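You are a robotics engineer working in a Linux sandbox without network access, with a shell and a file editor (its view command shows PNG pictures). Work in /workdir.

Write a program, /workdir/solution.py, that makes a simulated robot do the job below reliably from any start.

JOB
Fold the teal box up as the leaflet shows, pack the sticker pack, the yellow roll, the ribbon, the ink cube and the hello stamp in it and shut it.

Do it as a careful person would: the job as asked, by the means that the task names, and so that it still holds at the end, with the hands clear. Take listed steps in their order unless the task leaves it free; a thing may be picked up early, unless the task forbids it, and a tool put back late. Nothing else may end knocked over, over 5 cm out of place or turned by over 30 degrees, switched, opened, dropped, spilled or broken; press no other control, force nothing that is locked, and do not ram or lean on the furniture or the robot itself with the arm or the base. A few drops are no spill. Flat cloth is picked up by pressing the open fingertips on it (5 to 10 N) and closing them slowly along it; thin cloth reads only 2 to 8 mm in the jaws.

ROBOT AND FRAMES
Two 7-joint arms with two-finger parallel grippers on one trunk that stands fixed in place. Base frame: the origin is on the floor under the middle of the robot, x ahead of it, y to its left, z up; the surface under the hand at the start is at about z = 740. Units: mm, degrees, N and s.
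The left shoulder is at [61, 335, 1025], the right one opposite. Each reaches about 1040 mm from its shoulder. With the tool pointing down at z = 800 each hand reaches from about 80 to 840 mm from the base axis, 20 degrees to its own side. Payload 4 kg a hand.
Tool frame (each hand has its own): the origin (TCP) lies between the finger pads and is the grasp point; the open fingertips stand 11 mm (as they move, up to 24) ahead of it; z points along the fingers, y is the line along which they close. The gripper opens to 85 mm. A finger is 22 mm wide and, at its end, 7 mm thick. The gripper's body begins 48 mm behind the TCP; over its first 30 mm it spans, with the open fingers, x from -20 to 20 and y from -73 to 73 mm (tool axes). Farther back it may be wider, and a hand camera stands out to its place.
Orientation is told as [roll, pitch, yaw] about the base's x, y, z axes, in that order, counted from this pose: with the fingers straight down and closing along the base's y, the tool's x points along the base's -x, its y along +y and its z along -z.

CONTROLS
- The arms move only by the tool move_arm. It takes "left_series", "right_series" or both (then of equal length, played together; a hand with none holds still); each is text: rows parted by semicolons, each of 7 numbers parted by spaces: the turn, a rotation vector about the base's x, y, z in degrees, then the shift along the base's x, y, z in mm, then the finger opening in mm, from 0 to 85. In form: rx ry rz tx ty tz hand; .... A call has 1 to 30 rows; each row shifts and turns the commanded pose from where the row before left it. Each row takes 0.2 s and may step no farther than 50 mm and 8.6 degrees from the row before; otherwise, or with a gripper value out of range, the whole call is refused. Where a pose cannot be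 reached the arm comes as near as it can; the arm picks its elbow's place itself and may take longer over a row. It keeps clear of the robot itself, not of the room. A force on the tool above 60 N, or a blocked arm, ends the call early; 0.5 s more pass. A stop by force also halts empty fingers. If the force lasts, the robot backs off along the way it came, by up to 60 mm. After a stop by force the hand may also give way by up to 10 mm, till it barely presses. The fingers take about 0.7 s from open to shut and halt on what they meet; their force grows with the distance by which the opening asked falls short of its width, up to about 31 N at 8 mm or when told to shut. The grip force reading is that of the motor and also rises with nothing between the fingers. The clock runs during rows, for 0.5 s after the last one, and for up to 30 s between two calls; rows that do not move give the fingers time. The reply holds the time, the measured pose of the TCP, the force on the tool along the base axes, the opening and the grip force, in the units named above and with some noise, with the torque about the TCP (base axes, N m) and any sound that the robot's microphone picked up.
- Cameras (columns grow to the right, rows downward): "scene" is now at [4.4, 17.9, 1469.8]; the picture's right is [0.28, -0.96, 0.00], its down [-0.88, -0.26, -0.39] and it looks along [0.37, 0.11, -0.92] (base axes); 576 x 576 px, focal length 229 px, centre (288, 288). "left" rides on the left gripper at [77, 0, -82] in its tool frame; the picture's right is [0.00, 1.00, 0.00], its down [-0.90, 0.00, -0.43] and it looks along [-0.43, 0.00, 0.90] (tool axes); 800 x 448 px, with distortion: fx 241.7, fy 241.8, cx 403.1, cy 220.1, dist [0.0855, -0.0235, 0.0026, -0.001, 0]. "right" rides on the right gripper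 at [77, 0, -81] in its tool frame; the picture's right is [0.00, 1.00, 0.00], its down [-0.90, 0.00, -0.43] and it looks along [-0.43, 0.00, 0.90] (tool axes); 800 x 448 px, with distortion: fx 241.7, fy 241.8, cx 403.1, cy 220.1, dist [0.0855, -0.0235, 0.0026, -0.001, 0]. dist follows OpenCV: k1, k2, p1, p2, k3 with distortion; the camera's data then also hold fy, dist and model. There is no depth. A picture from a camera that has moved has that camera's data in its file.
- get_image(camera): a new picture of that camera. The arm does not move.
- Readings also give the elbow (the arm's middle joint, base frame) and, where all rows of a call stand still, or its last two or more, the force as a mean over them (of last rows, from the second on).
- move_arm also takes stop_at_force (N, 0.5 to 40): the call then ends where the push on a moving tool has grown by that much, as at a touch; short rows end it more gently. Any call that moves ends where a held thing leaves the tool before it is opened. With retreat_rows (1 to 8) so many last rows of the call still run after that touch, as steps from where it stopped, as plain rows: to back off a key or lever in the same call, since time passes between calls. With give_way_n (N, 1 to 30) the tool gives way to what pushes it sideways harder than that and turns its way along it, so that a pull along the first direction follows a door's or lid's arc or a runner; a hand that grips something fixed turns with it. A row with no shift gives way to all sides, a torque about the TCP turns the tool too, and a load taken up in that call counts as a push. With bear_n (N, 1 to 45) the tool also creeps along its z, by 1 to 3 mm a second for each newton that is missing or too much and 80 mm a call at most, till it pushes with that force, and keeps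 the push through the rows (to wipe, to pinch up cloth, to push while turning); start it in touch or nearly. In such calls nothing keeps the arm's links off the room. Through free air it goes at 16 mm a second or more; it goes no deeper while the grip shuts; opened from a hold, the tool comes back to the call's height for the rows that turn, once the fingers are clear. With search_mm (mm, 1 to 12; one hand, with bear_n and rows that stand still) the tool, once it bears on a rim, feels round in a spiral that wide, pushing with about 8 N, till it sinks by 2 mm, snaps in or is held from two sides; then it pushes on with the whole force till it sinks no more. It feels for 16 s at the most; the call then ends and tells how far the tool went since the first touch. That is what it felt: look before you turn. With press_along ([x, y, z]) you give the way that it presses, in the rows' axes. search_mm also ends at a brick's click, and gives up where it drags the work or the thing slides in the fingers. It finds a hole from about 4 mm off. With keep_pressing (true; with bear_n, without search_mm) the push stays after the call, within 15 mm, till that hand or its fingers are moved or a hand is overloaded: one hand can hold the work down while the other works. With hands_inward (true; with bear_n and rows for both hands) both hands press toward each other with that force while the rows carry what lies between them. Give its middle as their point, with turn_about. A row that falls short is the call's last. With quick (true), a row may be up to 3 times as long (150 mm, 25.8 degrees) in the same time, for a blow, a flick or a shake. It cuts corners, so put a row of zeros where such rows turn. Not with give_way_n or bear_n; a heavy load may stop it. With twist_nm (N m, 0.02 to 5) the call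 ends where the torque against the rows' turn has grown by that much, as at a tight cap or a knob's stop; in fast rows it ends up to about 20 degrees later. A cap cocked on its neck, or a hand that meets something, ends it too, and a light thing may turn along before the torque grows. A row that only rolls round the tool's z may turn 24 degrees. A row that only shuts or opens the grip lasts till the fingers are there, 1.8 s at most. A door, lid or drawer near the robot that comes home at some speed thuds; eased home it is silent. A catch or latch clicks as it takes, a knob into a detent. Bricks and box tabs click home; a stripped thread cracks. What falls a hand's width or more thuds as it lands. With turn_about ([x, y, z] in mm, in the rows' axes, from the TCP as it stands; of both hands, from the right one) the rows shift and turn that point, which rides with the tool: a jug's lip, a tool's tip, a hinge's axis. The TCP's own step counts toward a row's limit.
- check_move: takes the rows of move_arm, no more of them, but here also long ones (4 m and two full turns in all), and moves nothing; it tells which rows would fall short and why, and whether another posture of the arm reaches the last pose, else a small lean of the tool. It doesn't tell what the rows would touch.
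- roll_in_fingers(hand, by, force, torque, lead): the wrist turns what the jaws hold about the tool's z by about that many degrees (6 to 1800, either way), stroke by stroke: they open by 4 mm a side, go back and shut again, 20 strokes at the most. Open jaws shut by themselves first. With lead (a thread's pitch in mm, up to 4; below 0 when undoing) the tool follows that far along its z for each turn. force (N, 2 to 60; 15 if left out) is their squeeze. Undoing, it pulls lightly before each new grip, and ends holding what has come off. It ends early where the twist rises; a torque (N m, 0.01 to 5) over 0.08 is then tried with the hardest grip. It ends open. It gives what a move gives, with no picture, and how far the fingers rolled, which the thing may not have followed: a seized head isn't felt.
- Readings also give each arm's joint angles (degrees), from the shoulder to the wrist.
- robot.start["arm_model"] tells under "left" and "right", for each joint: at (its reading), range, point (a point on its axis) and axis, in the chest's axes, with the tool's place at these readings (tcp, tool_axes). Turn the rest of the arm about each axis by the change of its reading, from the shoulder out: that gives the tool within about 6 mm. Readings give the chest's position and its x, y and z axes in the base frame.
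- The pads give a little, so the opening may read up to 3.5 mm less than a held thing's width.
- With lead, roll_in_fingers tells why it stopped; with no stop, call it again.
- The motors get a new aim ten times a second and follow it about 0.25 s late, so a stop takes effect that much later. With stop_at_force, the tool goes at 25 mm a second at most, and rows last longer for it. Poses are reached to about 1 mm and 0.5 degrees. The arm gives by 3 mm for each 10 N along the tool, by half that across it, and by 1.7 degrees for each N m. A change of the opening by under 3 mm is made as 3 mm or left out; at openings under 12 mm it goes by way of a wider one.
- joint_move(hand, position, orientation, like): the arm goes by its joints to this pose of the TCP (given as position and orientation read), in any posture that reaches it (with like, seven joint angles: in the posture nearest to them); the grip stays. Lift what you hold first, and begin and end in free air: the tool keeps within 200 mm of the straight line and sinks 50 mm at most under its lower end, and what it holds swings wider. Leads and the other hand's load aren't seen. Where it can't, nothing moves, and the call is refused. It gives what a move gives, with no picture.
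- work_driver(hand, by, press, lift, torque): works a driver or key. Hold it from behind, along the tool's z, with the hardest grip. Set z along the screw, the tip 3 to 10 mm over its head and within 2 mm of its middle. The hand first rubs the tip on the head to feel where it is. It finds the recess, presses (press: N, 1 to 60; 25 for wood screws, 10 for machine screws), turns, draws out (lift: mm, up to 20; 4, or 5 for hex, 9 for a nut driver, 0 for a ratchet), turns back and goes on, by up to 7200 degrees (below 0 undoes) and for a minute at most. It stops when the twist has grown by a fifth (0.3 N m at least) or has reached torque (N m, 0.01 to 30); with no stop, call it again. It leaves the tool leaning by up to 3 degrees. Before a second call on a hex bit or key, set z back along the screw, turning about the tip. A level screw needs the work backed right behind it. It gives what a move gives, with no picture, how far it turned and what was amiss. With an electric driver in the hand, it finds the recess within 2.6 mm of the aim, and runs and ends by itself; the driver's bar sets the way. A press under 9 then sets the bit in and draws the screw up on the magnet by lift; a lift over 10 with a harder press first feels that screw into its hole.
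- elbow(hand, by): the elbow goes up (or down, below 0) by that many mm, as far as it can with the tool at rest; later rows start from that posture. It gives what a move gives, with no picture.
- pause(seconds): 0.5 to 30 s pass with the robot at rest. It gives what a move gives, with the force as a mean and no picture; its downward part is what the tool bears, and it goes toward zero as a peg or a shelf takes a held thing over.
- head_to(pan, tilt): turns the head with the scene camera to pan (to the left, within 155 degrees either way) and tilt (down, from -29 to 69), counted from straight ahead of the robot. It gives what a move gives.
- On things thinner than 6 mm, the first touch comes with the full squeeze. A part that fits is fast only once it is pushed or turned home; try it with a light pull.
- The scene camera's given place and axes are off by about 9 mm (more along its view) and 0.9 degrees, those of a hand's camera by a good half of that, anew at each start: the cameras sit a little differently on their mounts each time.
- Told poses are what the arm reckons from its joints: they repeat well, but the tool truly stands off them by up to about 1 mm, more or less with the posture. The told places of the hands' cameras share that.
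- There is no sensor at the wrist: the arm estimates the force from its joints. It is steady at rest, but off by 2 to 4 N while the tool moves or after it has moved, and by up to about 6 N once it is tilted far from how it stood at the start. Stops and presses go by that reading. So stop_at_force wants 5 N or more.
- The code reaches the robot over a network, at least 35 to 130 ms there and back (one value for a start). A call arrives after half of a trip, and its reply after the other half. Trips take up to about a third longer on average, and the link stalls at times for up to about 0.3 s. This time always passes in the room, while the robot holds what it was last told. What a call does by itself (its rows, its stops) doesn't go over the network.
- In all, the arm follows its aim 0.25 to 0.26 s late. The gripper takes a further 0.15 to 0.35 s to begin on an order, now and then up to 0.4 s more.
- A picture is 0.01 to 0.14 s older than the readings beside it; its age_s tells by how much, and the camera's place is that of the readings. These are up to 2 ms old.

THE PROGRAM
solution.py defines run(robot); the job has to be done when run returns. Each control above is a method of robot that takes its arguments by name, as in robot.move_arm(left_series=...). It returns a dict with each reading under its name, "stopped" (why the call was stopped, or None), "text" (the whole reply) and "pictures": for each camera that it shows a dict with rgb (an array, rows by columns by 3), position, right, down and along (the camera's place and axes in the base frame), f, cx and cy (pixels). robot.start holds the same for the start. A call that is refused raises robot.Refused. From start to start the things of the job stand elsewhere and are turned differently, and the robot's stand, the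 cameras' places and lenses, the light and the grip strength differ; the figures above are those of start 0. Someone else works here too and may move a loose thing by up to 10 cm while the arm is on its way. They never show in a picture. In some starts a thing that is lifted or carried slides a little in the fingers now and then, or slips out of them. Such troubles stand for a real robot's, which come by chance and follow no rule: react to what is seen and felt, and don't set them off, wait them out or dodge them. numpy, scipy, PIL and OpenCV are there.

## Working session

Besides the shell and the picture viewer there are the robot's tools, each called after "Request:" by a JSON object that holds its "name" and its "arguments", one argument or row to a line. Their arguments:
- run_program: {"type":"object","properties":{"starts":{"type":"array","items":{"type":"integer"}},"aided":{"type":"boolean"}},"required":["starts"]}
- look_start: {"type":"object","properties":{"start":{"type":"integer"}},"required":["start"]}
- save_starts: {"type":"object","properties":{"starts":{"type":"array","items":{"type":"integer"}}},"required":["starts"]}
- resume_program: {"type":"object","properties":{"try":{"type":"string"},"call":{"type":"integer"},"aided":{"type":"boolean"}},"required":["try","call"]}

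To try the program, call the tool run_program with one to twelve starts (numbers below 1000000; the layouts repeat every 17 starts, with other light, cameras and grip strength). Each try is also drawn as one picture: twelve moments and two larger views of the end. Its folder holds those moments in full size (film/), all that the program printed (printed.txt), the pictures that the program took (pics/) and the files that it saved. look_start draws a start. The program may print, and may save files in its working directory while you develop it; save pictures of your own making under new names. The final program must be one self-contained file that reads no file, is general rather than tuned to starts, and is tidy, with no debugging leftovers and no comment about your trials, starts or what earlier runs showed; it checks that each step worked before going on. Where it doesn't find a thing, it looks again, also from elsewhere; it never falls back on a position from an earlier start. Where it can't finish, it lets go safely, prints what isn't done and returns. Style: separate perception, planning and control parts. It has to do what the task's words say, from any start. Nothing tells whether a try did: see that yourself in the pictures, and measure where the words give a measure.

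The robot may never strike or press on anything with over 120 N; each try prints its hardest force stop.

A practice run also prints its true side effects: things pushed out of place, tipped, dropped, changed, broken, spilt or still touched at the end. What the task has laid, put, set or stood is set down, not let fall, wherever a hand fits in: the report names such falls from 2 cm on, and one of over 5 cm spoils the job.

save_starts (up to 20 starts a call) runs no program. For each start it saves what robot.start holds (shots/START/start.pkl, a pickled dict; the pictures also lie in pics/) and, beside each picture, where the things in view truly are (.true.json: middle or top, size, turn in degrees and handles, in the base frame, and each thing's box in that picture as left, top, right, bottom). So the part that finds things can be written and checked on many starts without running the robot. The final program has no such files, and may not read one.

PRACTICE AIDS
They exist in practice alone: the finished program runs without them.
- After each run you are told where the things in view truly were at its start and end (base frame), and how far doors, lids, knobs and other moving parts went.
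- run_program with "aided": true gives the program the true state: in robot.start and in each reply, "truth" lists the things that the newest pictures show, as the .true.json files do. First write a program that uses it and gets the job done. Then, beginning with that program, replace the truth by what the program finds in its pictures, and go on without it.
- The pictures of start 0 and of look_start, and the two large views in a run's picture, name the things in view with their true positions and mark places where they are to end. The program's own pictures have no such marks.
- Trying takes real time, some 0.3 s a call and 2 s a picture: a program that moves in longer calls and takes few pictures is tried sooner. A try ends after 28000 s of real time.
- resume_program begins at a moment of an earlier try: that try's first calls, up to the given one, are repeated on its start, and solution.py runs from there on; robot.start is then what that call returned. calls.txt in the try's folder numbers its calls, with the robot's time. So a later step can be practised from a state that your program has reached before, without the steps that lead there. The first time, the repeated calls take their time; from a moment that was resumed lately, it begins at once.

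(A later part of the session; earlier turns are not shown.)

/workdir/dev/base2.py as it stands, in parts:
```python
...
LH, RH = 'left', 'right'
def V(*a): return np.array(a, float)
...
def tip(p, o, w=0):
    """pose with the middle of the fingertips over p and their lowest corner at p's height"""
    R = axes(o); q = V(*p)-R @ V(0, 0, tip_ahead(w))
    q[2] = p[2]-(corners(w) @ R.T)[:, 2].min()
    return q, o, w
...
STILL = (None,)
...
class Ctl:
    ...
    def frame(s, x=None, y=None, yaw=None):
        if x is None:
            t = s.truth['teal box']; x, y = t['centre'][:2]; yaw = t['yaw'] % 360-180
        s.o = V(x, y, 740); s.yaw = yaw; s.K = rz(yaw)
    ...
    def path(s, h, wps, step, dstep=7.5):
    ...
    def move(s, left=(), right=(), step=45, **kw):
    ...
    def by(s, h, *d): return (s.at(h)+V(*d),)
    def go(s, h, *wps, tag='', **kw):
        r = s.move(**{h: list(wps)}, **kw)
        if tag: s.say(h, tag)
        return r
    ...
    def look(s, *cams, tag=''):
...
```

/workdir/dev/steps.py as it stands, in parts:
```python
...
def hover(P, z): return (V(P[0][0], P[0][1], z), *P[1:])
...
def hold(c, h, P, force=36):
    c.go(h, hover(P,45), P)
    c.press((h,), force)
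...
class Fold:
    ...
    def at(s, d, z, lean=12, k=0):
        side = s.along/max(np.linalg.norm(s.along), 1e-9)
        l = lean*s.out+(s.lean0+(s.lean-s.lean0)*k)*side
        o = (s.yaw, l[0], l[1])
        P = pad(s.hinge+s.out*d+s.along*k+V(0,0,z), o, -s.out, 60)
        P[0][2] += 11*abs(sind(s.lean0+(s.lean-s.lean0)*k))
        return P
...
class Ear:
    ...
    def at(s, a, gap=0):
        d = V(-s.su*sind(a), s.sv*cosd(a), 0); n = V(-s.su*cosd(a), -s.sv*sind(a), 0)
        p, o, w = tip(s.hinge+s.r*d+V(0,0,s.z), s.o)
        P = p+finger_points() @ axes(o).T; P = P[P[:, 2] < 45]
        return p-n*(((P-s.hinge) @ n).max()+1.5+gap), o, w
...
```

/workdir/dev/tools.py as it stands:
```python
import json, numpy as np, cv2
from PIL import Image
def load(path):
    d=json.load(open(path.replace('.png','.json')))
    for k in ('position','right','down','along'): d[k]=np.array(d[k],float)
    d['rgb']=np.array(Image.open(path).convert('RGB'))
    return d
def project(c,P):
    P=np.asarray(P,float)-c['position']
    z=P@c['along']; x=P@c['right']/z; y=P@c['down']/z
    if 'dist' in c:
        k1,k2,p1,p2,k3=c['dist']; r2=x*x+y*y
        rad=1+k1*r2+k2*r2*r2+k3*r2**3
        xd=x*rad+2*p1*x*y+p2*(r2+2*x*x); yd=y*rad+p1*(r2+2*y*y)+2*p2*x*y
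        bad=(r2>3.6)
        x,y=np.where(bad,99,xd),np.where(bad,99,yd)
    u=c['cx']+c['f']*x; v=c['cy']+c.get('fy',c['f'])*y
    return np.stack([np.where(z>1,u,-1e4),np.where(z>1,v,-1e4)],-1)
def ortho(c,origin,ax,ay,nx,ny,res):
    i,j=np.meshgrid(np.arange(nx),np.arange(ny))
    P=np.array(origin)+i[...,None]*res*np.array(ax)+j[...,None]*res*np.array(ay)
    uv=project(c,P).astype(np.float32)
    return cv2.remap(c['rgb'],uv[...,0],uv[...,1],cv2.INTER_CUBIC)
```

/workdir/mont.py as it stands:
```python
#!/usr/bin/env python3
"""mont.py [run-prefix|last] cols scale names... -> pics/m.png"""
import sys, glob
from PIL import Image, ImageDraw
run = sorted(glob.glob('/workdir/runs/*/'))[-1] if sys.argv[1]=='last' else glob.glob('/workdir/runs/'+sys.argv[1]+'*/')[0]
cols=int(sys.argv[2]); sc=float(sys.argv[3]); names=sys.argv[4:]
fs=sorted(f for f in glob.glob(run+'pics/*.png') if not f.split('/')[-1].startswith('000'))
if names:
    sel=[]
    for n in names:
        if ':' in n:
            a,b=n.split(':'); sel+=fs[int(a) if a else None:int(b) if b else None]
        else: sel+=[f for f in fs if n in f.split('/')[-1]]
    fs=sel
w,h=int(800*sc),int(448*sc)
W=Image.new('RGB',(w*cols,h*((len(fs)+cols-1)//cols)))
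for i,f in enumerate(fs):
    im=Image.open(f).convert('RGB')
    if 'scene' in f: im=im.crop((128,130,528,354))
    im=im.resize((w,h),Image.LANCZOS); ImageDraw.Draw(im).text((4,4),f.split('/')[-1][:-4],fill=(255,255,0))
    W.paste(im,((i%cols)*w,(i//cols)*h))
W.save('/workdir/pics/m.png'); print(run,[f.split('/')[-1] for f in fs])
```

Request:
{"name": "resume_program", "arguments": {
  "try": "039_start14",
  "call": 172,
  "aided": true
}}

```text
start 14: the program ran to its end; ended at 424 s after 38 calls; force stops 0; side effects: none; picture: runs/041_start14/film.png
truly, at the start (base frame, mm): teal box middle [493.0, -213.0, 741.0], turned 179.0 degrees; sticker pack middle [442.0, 82.0, 748.0], turned -137.0 degrees; teal box inside top [493.0, -215.0, 743.0], turned 179.0 degrees; yellow roll middle [559.0, 100.0, 751.0], turned 87.0 degrees; ribbon middle [347.0, 65.0, 749.0], turned 105.0 degrees; ink cube middle [412.0, 184.0, 749.0], turned 37.0 degrees; hello stamp middle [506.0, 185.0, 750.0], turned -159.0 degrees; black thumb nut middle [550.0, 400.0, 867.0], turned -90.0 degrees; white drive gear middle [550.0, 400.0, 853.0], turned -90.0 degrees; orange collar middle [550.0, 400.0, 841.0], turned -90.0 degrees; new roller middle [500.0, 280.0, 754.0], turned -90.0 degrees; ball bearing middle [550.0, 400.0, 829.0], turned -90.0 degrees; brass sleeve middle [550.0, 400.0, 815.0], turned -90.0 degrees; green guide wheel middle [550.0, 400.0, 801.0], turned -90.0 degrees; worn roller middle [550.0, 400.0, 782.0], turned -90.0 degrees; teal box front wall middle [494.0, -109.0, 741.0], turned to -0.0 degrees (shut 90.0, open 0.0)
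truly, at the end (base frame, mm): teal box middle [459.0, -161.0, 741.0], turned 179.0 degrees; sticker pack middle [442.0, 82.0, 748.0], turned -137.0 degrees; teal box inside top [459.0, -163.0, 743.0], turned 179.0 degrees; yellow roll middle [559.0, 100.0, 751.0], turned 87.0 degrees; ribbon middle [347.0, 65.0, 749.0], turned 105.0 degrees; ink cube middle [412.0, 184.0, 749.0], turned 37.0 degrees; hello stamp middle [506.0, 185.0, 750.0], turned -159.0 degrees; teal box wall top middle [460.0, -82.0, 787.0], turned to 81.7 degrees (shut 90.0, open 0.0); teal box front wall middle [460.0, -79.0, 764.0], turned to 89.4 degrees (shut 90.0, open 0.0); teal box inner wall middle [460.0, -86.0, 765.0], turned to 97.3 degrees (shut 90.0, open 0.0); teal box lid flap middle [460.0, -91.0, 763.0], turned to 85.1 degrees (shut 90.0, open 0.0); teal box left front ear middle [518.0, -83.0, 764.0], turned to 89.6 degrees (shut 90.0, open 0.0); teal box lid middle [459.0, -168.0, 784.0], turned to 94.5 degrees (shut 90.0, open 0.0); teal box back wall middle [458.0, -244.0, 764.0], turned to 87.4 degrees (shut 90.0, open 0.0); teal box left lid wing middle [538.0, -167.0, 767.0], turned to 100.6 degrees (shut 90.0, open 0.0); teal box right lid wing middle [380.0, -164.0, 767.0], turned to 99.9 degrees (shut 90.0, open 0.0)
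truly, parts that move: teal box front wall turns from 90 (shut) to 0 (open) degrees: -0 at the start, -0 to 90.6 on the way, 89.4 at the end; teal box lid flap turns from 90 (shut) to 0 (open) degrees: 0.4 at the start, 0.4 to 110.6 on the way, 85.1 at the end; teal box right lid wing turns from 90 (shut) to 0 (open) degrees: 100.5 at the start, 99.9 to 100.5 on the way, 99.9 at the end; teal box lid turns from 90 (shut) to 0 (open) degrees: -0 at the start, -0.1 to 94.5 on the way, 94.5 at the end; teal box right back ear turns from 90 (shut) to 0 (open) degrees: 88.9 at the start, 88.8 to 90.1 on the way, 89.6 at the end; teal box left lid wing turns from 90 (shut) to 0 (open) degrees: 0.3 at the start, 0.2 to 172 on the way, 100.6 at the end; teal box back wall turns from 90 (shut) to 0 (open) degrees: 39.8 at the start, 38.7 to 90.6 on the way, 87.4 at the end; teal box right side turns from 90 (shut) to 0 (open) degrees: 88.7 at the start, 88.7 to 89.5 on the way, 89.5 at the end
9 30.5]
down #11 t=362.5 l p [ 1.8 78.2 74.7] F [-2.1  1.   7.8] w 0.0 lag [-1.8  1.  -4.1]
LOOK #12 135s  box=459,-172,741/179/0 front=89.5 inner=97.5 Ffe=89.6 Fside=88.7 lidflap=56.2 Nfe=89.6 Nside=88.7 top=81.5
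hold #13 t=363.9 l p [ 0.8 77.2 74.4] F [-4.3  2.8 12.7] w 0.0 lag [-0.8  2.  -7.8]
settle right [ 0.2 -1.6  0.8]
52 #16 t=373.8 r p [ -0.  -61.2  70.2] F [-1.3 -3.   0.5] w 85.2 lag [0. 0. 0.]
LOOK #17 151s  back=90.6 box=459,-172,741/179/0 front=90.6 inner=97.4 Fbe=90.1 Ffe=90.8 lid=50.6 lidflap=56.1 Nbe=90.1 Nfe=90.8 top=81.6
settle left [-0.4  0.7 -0.1]
LOOK #21 158s  back=90.6 box=459,-162,741/179/0 front=89.4 inner=97.3 Fbe=90.1 Fwing=101.0 lid=65.8 lidflap=56.1 Nbe=90.1 Nwing=100.4 top=81.7
flap #22 t=383.5 l p [ 1.1 72.7 92. ] F [-0.9  5.5  0.4] w 0.0 lag [-1.1 -1.9  1.4]
LOOK #23 166s  back=84.2 box=459,-167,741/179/0 front=89.4 inner=97.3 Fbe=89.1 Ffe=89.6 lid=71.3 lidflap=110.2 Nbe=89.1 Nfe=89.6 top=81.7
 #24 t=385.3 l p [ 1.4 76.8 77. ] F [-0.4  4.4  0.9] w 0.0 lag [-1.4 -1.4  1.2]
 #24 t=385.3 r p [  0.9 -49.3  63.7] F [-1.  -4.9  1.4] w 85.6 lag [-0.9  1.8 -2.2]
LOOK #25 170s  back=85.2 box=460,-169,741/179/0 front=89.4 inner=97.3 Fbe=89.1 Ffe=89.6 lid=76.3 lidflap=104.3 Nbe=89.1 Nfe=89.6 top=81.7
 #26 t=387.0 l p [ 0.6 79.7 73.7] F [-0.7  3.9 -0.4] w 0.0 lag [-0.6 -1.2  2.3]
 #26 t=387.0 r p [  1.3 -46.8  60.9] F [-0.5 -4.6  2.4] w 85.6 lag [-1.3  1.8 -2.8]
LOOK #27 174s  back=86.6 box=460,-169,741/179/0 front=89.4 inner=97.3 Fbe=89.3 Ffe=89.6 lid=80.3 lidflap=102.1 Nbe=89.3 Nfe=89.6 top=81.7
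LOOK #29 180s  back=86.2 box=459,-162,741/179/0 Fbe=89.2 Fwing=100.7 Fside=88.8 lid=83.2 lidflap=90.7 Nbe=89.2 Nwing=100.1 Nside=88.8 top=81.7
home #30 t=394.3 r p [ -0.3 -42.1  49.2] F [1.5 0.7 1.1] w 85.2 lag [ 0.3 -0.1 -1.2]
LOOK #31 186s  back=87.4 box=459,-161,741/179/0 front=89.4 Fbe=89.6 Fwing=100.6 Fside=89.5 lid=94.5 Nbe=89.6 Nwing=99.9 Nside=89.5 top=81.7
off #32 t=399.1 r p [ -0.2 -49.7  83. ] F [ 0.1 -0.3 -3.6] w 85.2 lag [ 0.2 -0.5 -0. ]
LOOK #33 191s  back=87.4 box=459,-161,741/179/0 front=89.4 Fbe=89.6 Fwing=100.6 Fside=89.5 lid=94.5 Nbe=89.6 Nwing=99.9 Nside=89.5 top=81.7
off #34 t=403.2 r p [ -0.3 -80.5 213.4] F [-0.5 -0.4 -3.3] w 85.2 lag [ 0.3  0.3 -0.4]
LOOK #36 197s  back=87.4 box=459,-161,741/179/0 front=89.4 inner=97.3 Ffe=89.6 Fwing=100.6 lid=94.5 lidflap=85.1 Nfe=89.6 Nwing=99.9 top=81.7
LOOK #37 211s  back=87.4 box=459,-161,741/179/0 front=89.4 inner=97.3 Ffe=89.6 Fwing=100.6 lid=94.5 lidflap=85.1 Nwing=99.9 top=81.7
```

```bash
cd /workdir; ./mont.py last 3 0.66
```

```text
/workdir/runs/041_start14/ ['216_left.png', '221_left.png', '227_right.png', '232_left.png', '236_left.png', '239_left.png', '241_left.png', '243_left.png', '245_left.png', '247_left.png', '249_left.png', '251_left.png', '252_right.png', '255_right.png']
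```

View /workdir/pics/m.png

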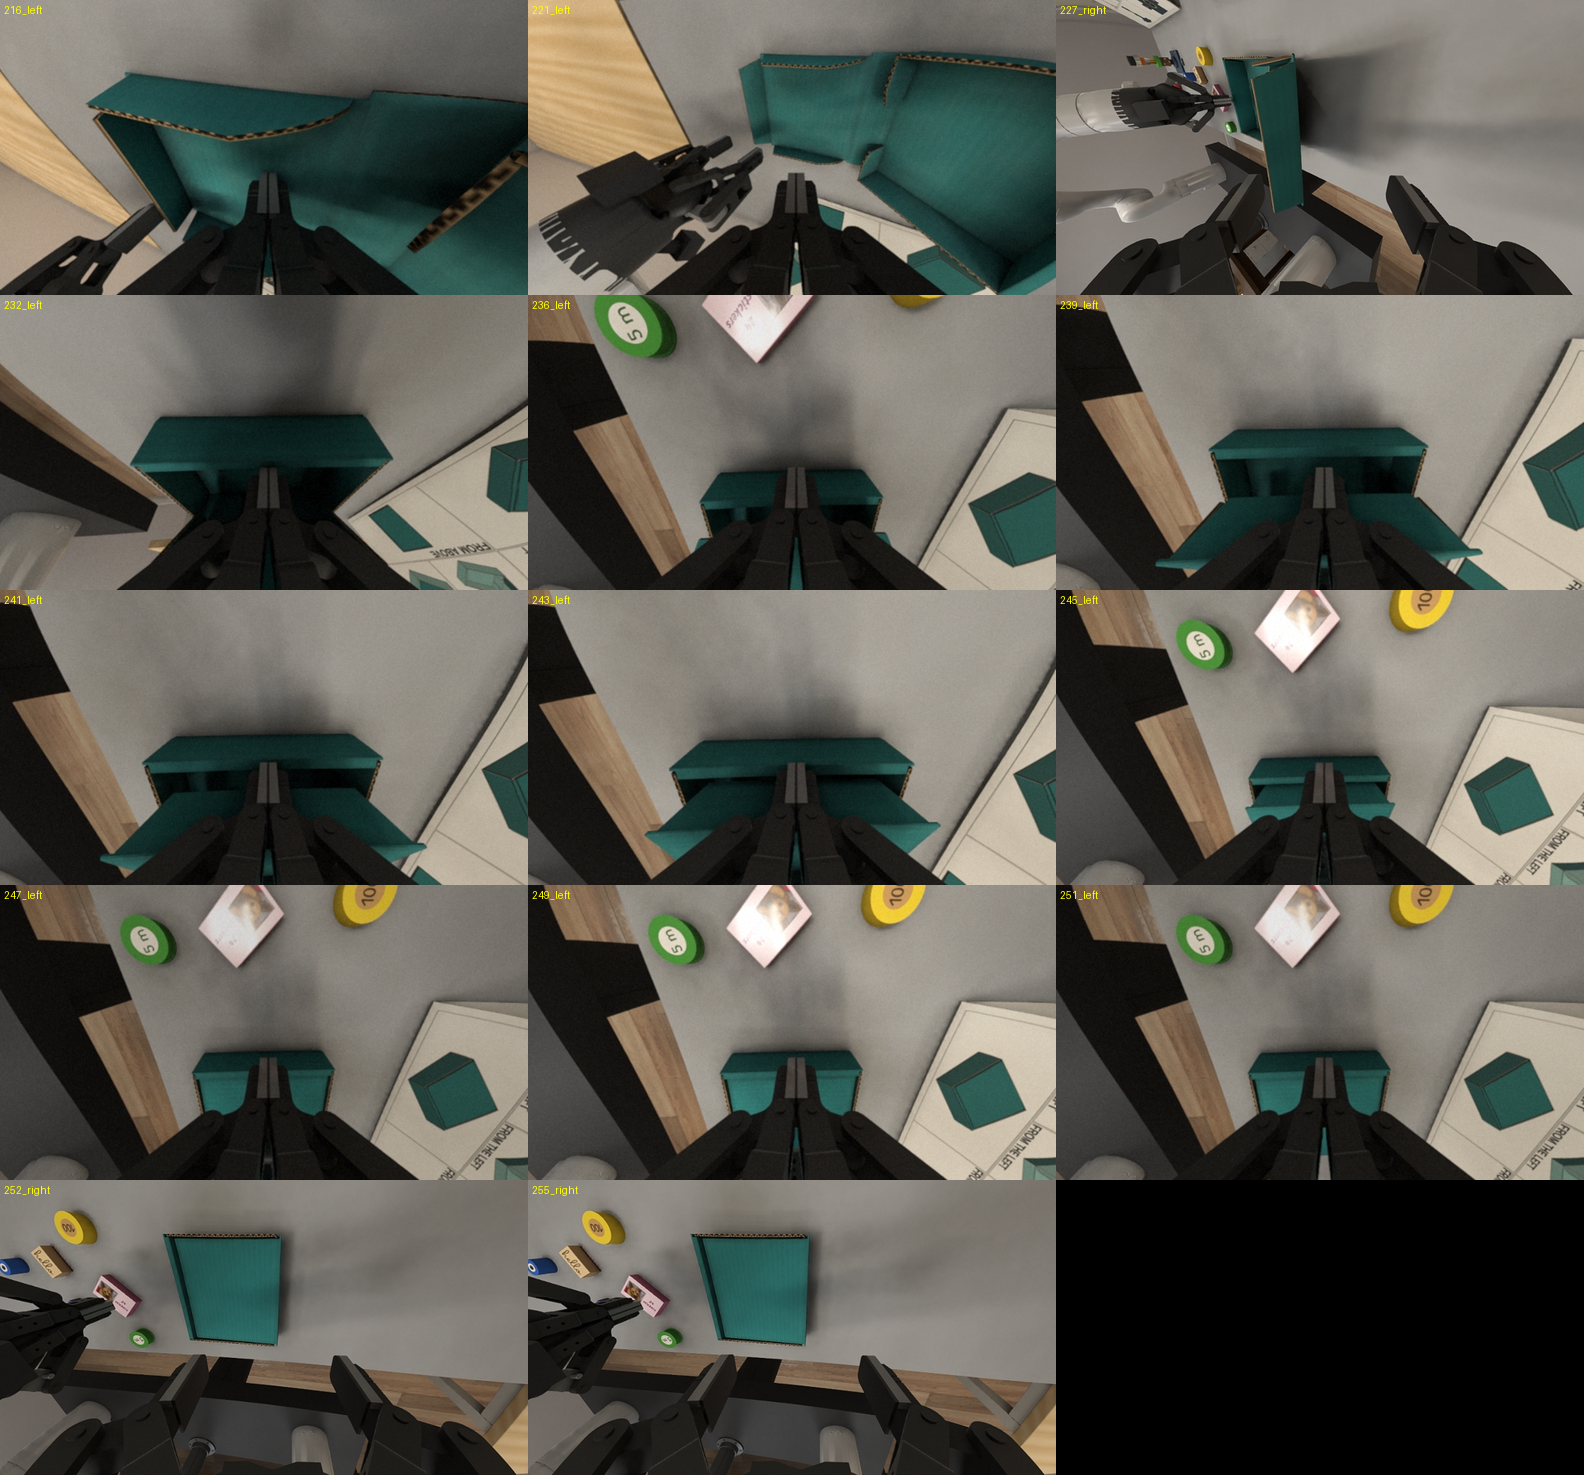

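```bash
cd /workdir; ls dev; grep -l -i drag dev/* ; python3 - <<'EOF'
import json, numpy as np
for n in range(17):
    T={}
    for cam in ('scene','left','right'):
        d=json.load(open(f'shots/{n}/pics/000_{cam}.true.json'))
        if n==0 and cam=='scene': print(json.dumps(d)[:1500])
        for t in (d if isinstance(d,list) else d.get('things',[])): T[t['name']]=t
    s='%2d'%n
    for k in ('teal box','teal box leaflet','sticker pack','yellow roll','ribbon','ink cube','hello stamp','new roller','worn roller'):
        t=T.get(k)
        s+=' | '+(('%d,%d'%tuple((t.get('centre') or t.get('top'))[:2])+('/%d'%(t['yaw']%360-180) if 'teal' in k else '')) if t else '-')
    print(s)
EOF
```

```text
base0.py
base1.py
base2.py
e1.py
e10.py
e11.py
e12.py
e13.py
e14.py
e15.py
e16.py
e2.py
e3.py
e4.py
e5.py
e6.py
e7.py
e8.py
e9.py
geo.py
job.py
steps.py
tools.py
{"time_s": 0.0, "things": [{"name": "teal box", "centre": [409.0, -109.0, 741.0], "size": [173.0, 163.0, 3.0], "yaw": 165.0, "tilt": 0, "foot_top_z": [740.0, 743.0], "box": [323, 247, 388, 308]}, {"name": "sticker pack", "centre": [490.0, 136.0, 748.0], "size": [70.0, 50.0, 16.0], "yaw": -57.0, "tilt": 0, "foot_top_z": [740.0, 756.0], "box": [283, 230, 305, 247]}, {"name": "teal box inside", "top": [408.0, -110.0, 743.0], "size": [146.0, 126.0], "yaw": 165.0}, {"name": "yellow roll", "centre": [479.0, 245.0, 751.0], "size": [47.0, 47.0, 22.0], "yaw": 138.0, "tilt": 0, "foot_top_z": [740.0, 762.0], "box": [258, 226, 271, 240]}, {"name": "ribbon", "centre": [314.0, 105.0, 749.0], "size": [42.0, 42.0, 18.0], "yaw": -25.0, "tilt": 0, "foot_top_z": [740.0, 758.0], "box": [282, 276, 295, 290]}, {"name": "ink cube", "centre": [368.0, 170.0, 749.0], "size": [33.0, 33.0, 19.0], "yaw": 170.0, "tilt": 0, "foot_top_z": [740.0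, 759.0], "box": [269, 258, 281, 271]}, {"name": "hello stamp", "centre": [319.0, 334.0, 750.0], "size": [50.0, 30.0, 20.0], "yaw": 14.0, "tilt": 0, "foot_top_z": [740.0, 760.0], "box": [219, 256, 231, 272]}, {"name": "black thumb nut", "centre": [500.0, 500.0, 867.0], "size": [30.0, 29.0, 14.0], "yaw": -90.0, "tilt": 0, "foot_top_z": [860.0, 874.0], "box": [187, 185, 197, 194]}, {"name": "white drive gear", "centre": [500.0, 500.0, 853.0], "size": [36.0, 34.0, 12.0], "yaw": -90.0, "tilt": 0, "foot_top_z": [847.0, 859.0], "box": [188, 189, 200, 198]}, {"name": "ball 
 0 | 409,-109/-15 | 699,-93/86 | 490,136 | 479,245 | 314,105 | 368,170 | 319,334 | 450,380 | 500,500
 1 | 402,-199/-10 | 696,-181/88 | 590,133 | 290,123 | 481,64 | 654,103 | 401,202 | - | -
 2 | 365,-180/-4 | 713,-249/96 | 609,106 | 395,116 | 499,210 | 414,37 | 321,75 | 450,280 | 500,400
 3 | 471,-214/15 | - | 488,25 | 493,201 | 436,119 | 354,125 | 602,125 | 500,280 | 550,400
 4 | 334,-246/-6 | 659,-166/96 | 455,145 | 429,-4 | 294,213 | 487,256 | 365,143 | 400,280 | 450,400
 5 | 388,-228/-8 | - | 369,82 | 358,177 | 476,43 | 284,67 | 494,217 | - | -
 6 | 420,-298/-11 | - | 594,-22 | 438,22 | 494,-78 | 692,46 | 509,117 | 500,180 | -
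 7 | 487,-228/10 | - | 530,92 | 452,56 | 379,234 | 567,-10 | 606,186 | - | -
 8 | 396,-181/-26 | - | 339,145 | 640,68 | 535,94 | 298,14 | 398,58 | 450,280 | -
 9 | 376,-192/4 | - | 473,83 | 307,186 | 432,206 | 358,81 | 298,79 | 400,280 | 450,400
10 | 504,-100/-33 | - | 374,97 | 621,199 | 515,188 | 587,317 | 439,265 | 500,330 | 550,450
11 | 414,-60/1 | - | 435,315 | 379,221 | 534,251 | 320,315 | 255,129 | - | 450,500
12 | 407,-196/-24 | - | 478,44 | 325,239 | 500,256 | 299,4 | 351,89 | 450,330 | -
13 | 374,-216/7 | 716,-228/86 | 414,206 | 475,-36 | 324,239 | 481,41 | 305,64 | 450,280 | -
14 | 493,-213/-1 | - | 442,82 | 559,100 | 347,65 | 412,184 | 506,185 | 500,280 | 550,400
15 | 437,-235/16 | - | 641,-11 | 566,181 | 472,50 | 356,71 | 445,236 | 500,230 | 550,350
16 | 475,-252/-9 | - | 491,104 | 652,-9 | 571,28 | 336,105 | 368,4 | 450,230 | 500,350
```

```bash
cd /workdir; cat > /tmp/o.py <<'EOF'
import sys; sys.path.insert(0,'dev')
from tools import *
ims=[]
for n in range(17):
    c=load(f'shots/{n}/pics/000_scene.png')
    res=3.2
    im=ortho(c,(850,600,740),(0,-1,0),(-1,0,0),int(1450/res),int(750/res),res).copy()
    for x in (200,300,400,500,600,700): cv2.line(im,(0,int((850-x)/res)),(8,int((850-x)/res)),(255,0,0),1)
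    for y in (400,200,0,-200,-400,-600): cv2.line(im,(int((600-y)/res),0),(int((600-y)/res),8 if y else 20),(255,0,0),1)
    cv2.putText(im,str(n),(10,25),0,0.8,(255,255,0),2)
    ims.append(im)
ims+= [ims[0]*0]*3
Image.fromarray(np.vstack([np.hstack(ims[i:i+4]) for i in range(0,20,4)])).save('pics/m.png')
EOF
python3 /tmp/o.py
```

```text
(no output)
```

View /workdir/pics/m.png

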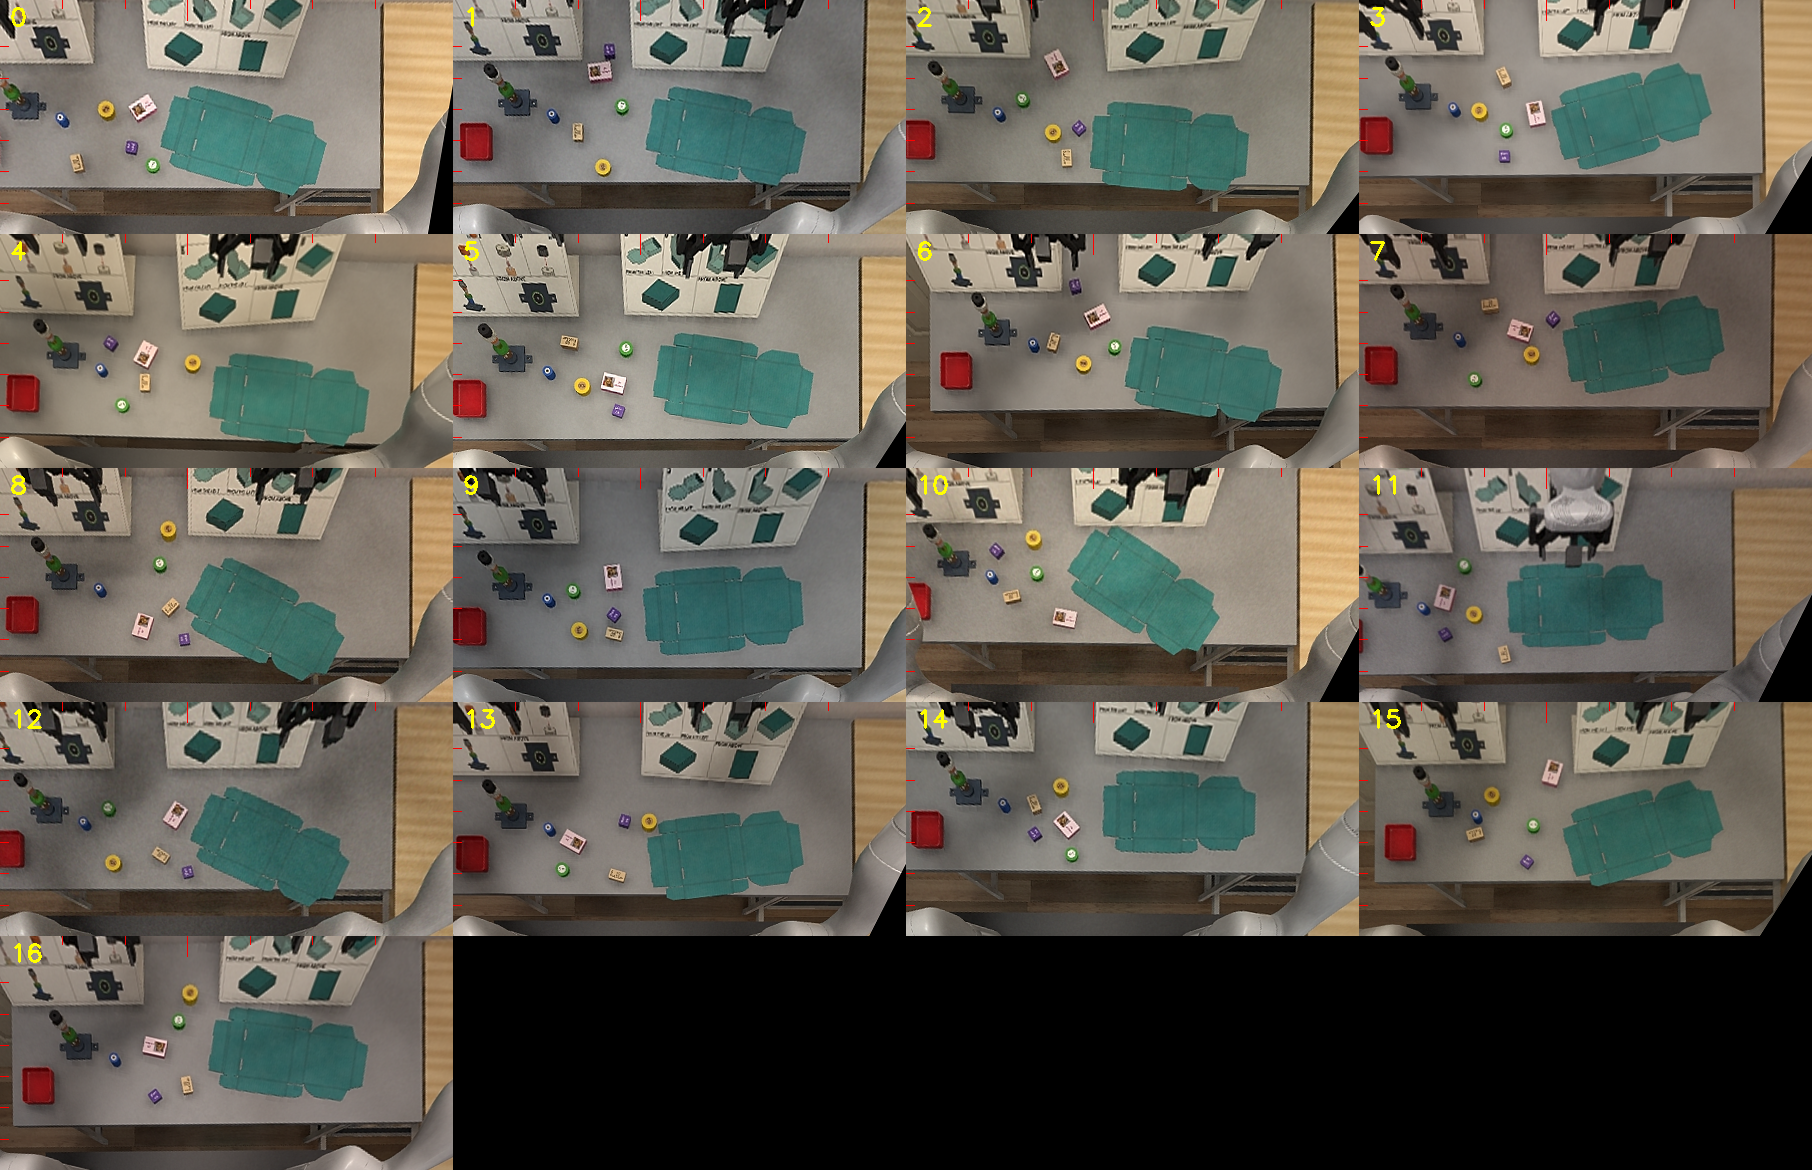

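```bash
cd /workdir; cat > dev/e17.py <<'EOF'
import pickle
def run(robot):
    c = Ctl(robot); c.frame()
    t0 = time.time()
    log = []
    for yaw, z in ((90, 170), (180, 100), (270, 140)):
        c.move(left=[(V(0,150,z), (yaw,0,0), 0), STILL], right=[(V(0,-170,z), (-yaw,0,0), 0), STILL])
        c.look(LH); c.look(RH)
    x, y, yaw = c.o[0], c.o[1], c.yaw
    xt = 455 if x > 415 else 405 if x > 360 else 365
    P = tip((0,-50,3.5), (-180,0,0), 85)
    c.move(left=[(V(0,260,200), (180,0,0))], right=[hover(P, 120)])
    c.look(RH, 'scene')
    hold(c, RH, P, 14)
    p = c.at(RH)
    c.go(RH, c.by(RH, 0, -30, 0), step=12)
    c.frame(xt, y-40, 0)
    c.go(RH, (p, (-180,0,0)), STILL, STILL, step=12, tag='drag')
    c.go(RH, (V(*p[:2], 40),), step=8)
    c.go(RH, (V(*p[:2], 130),))
    c.look(RH)
    print('wanted', xt, y-40, 'real', time.time()-t0, time.ctime(t0))
EOF
cat dev/base2.py dev/steps.py dev/job.py dev/e17.py > solution.py
```

```text
(no output)
```

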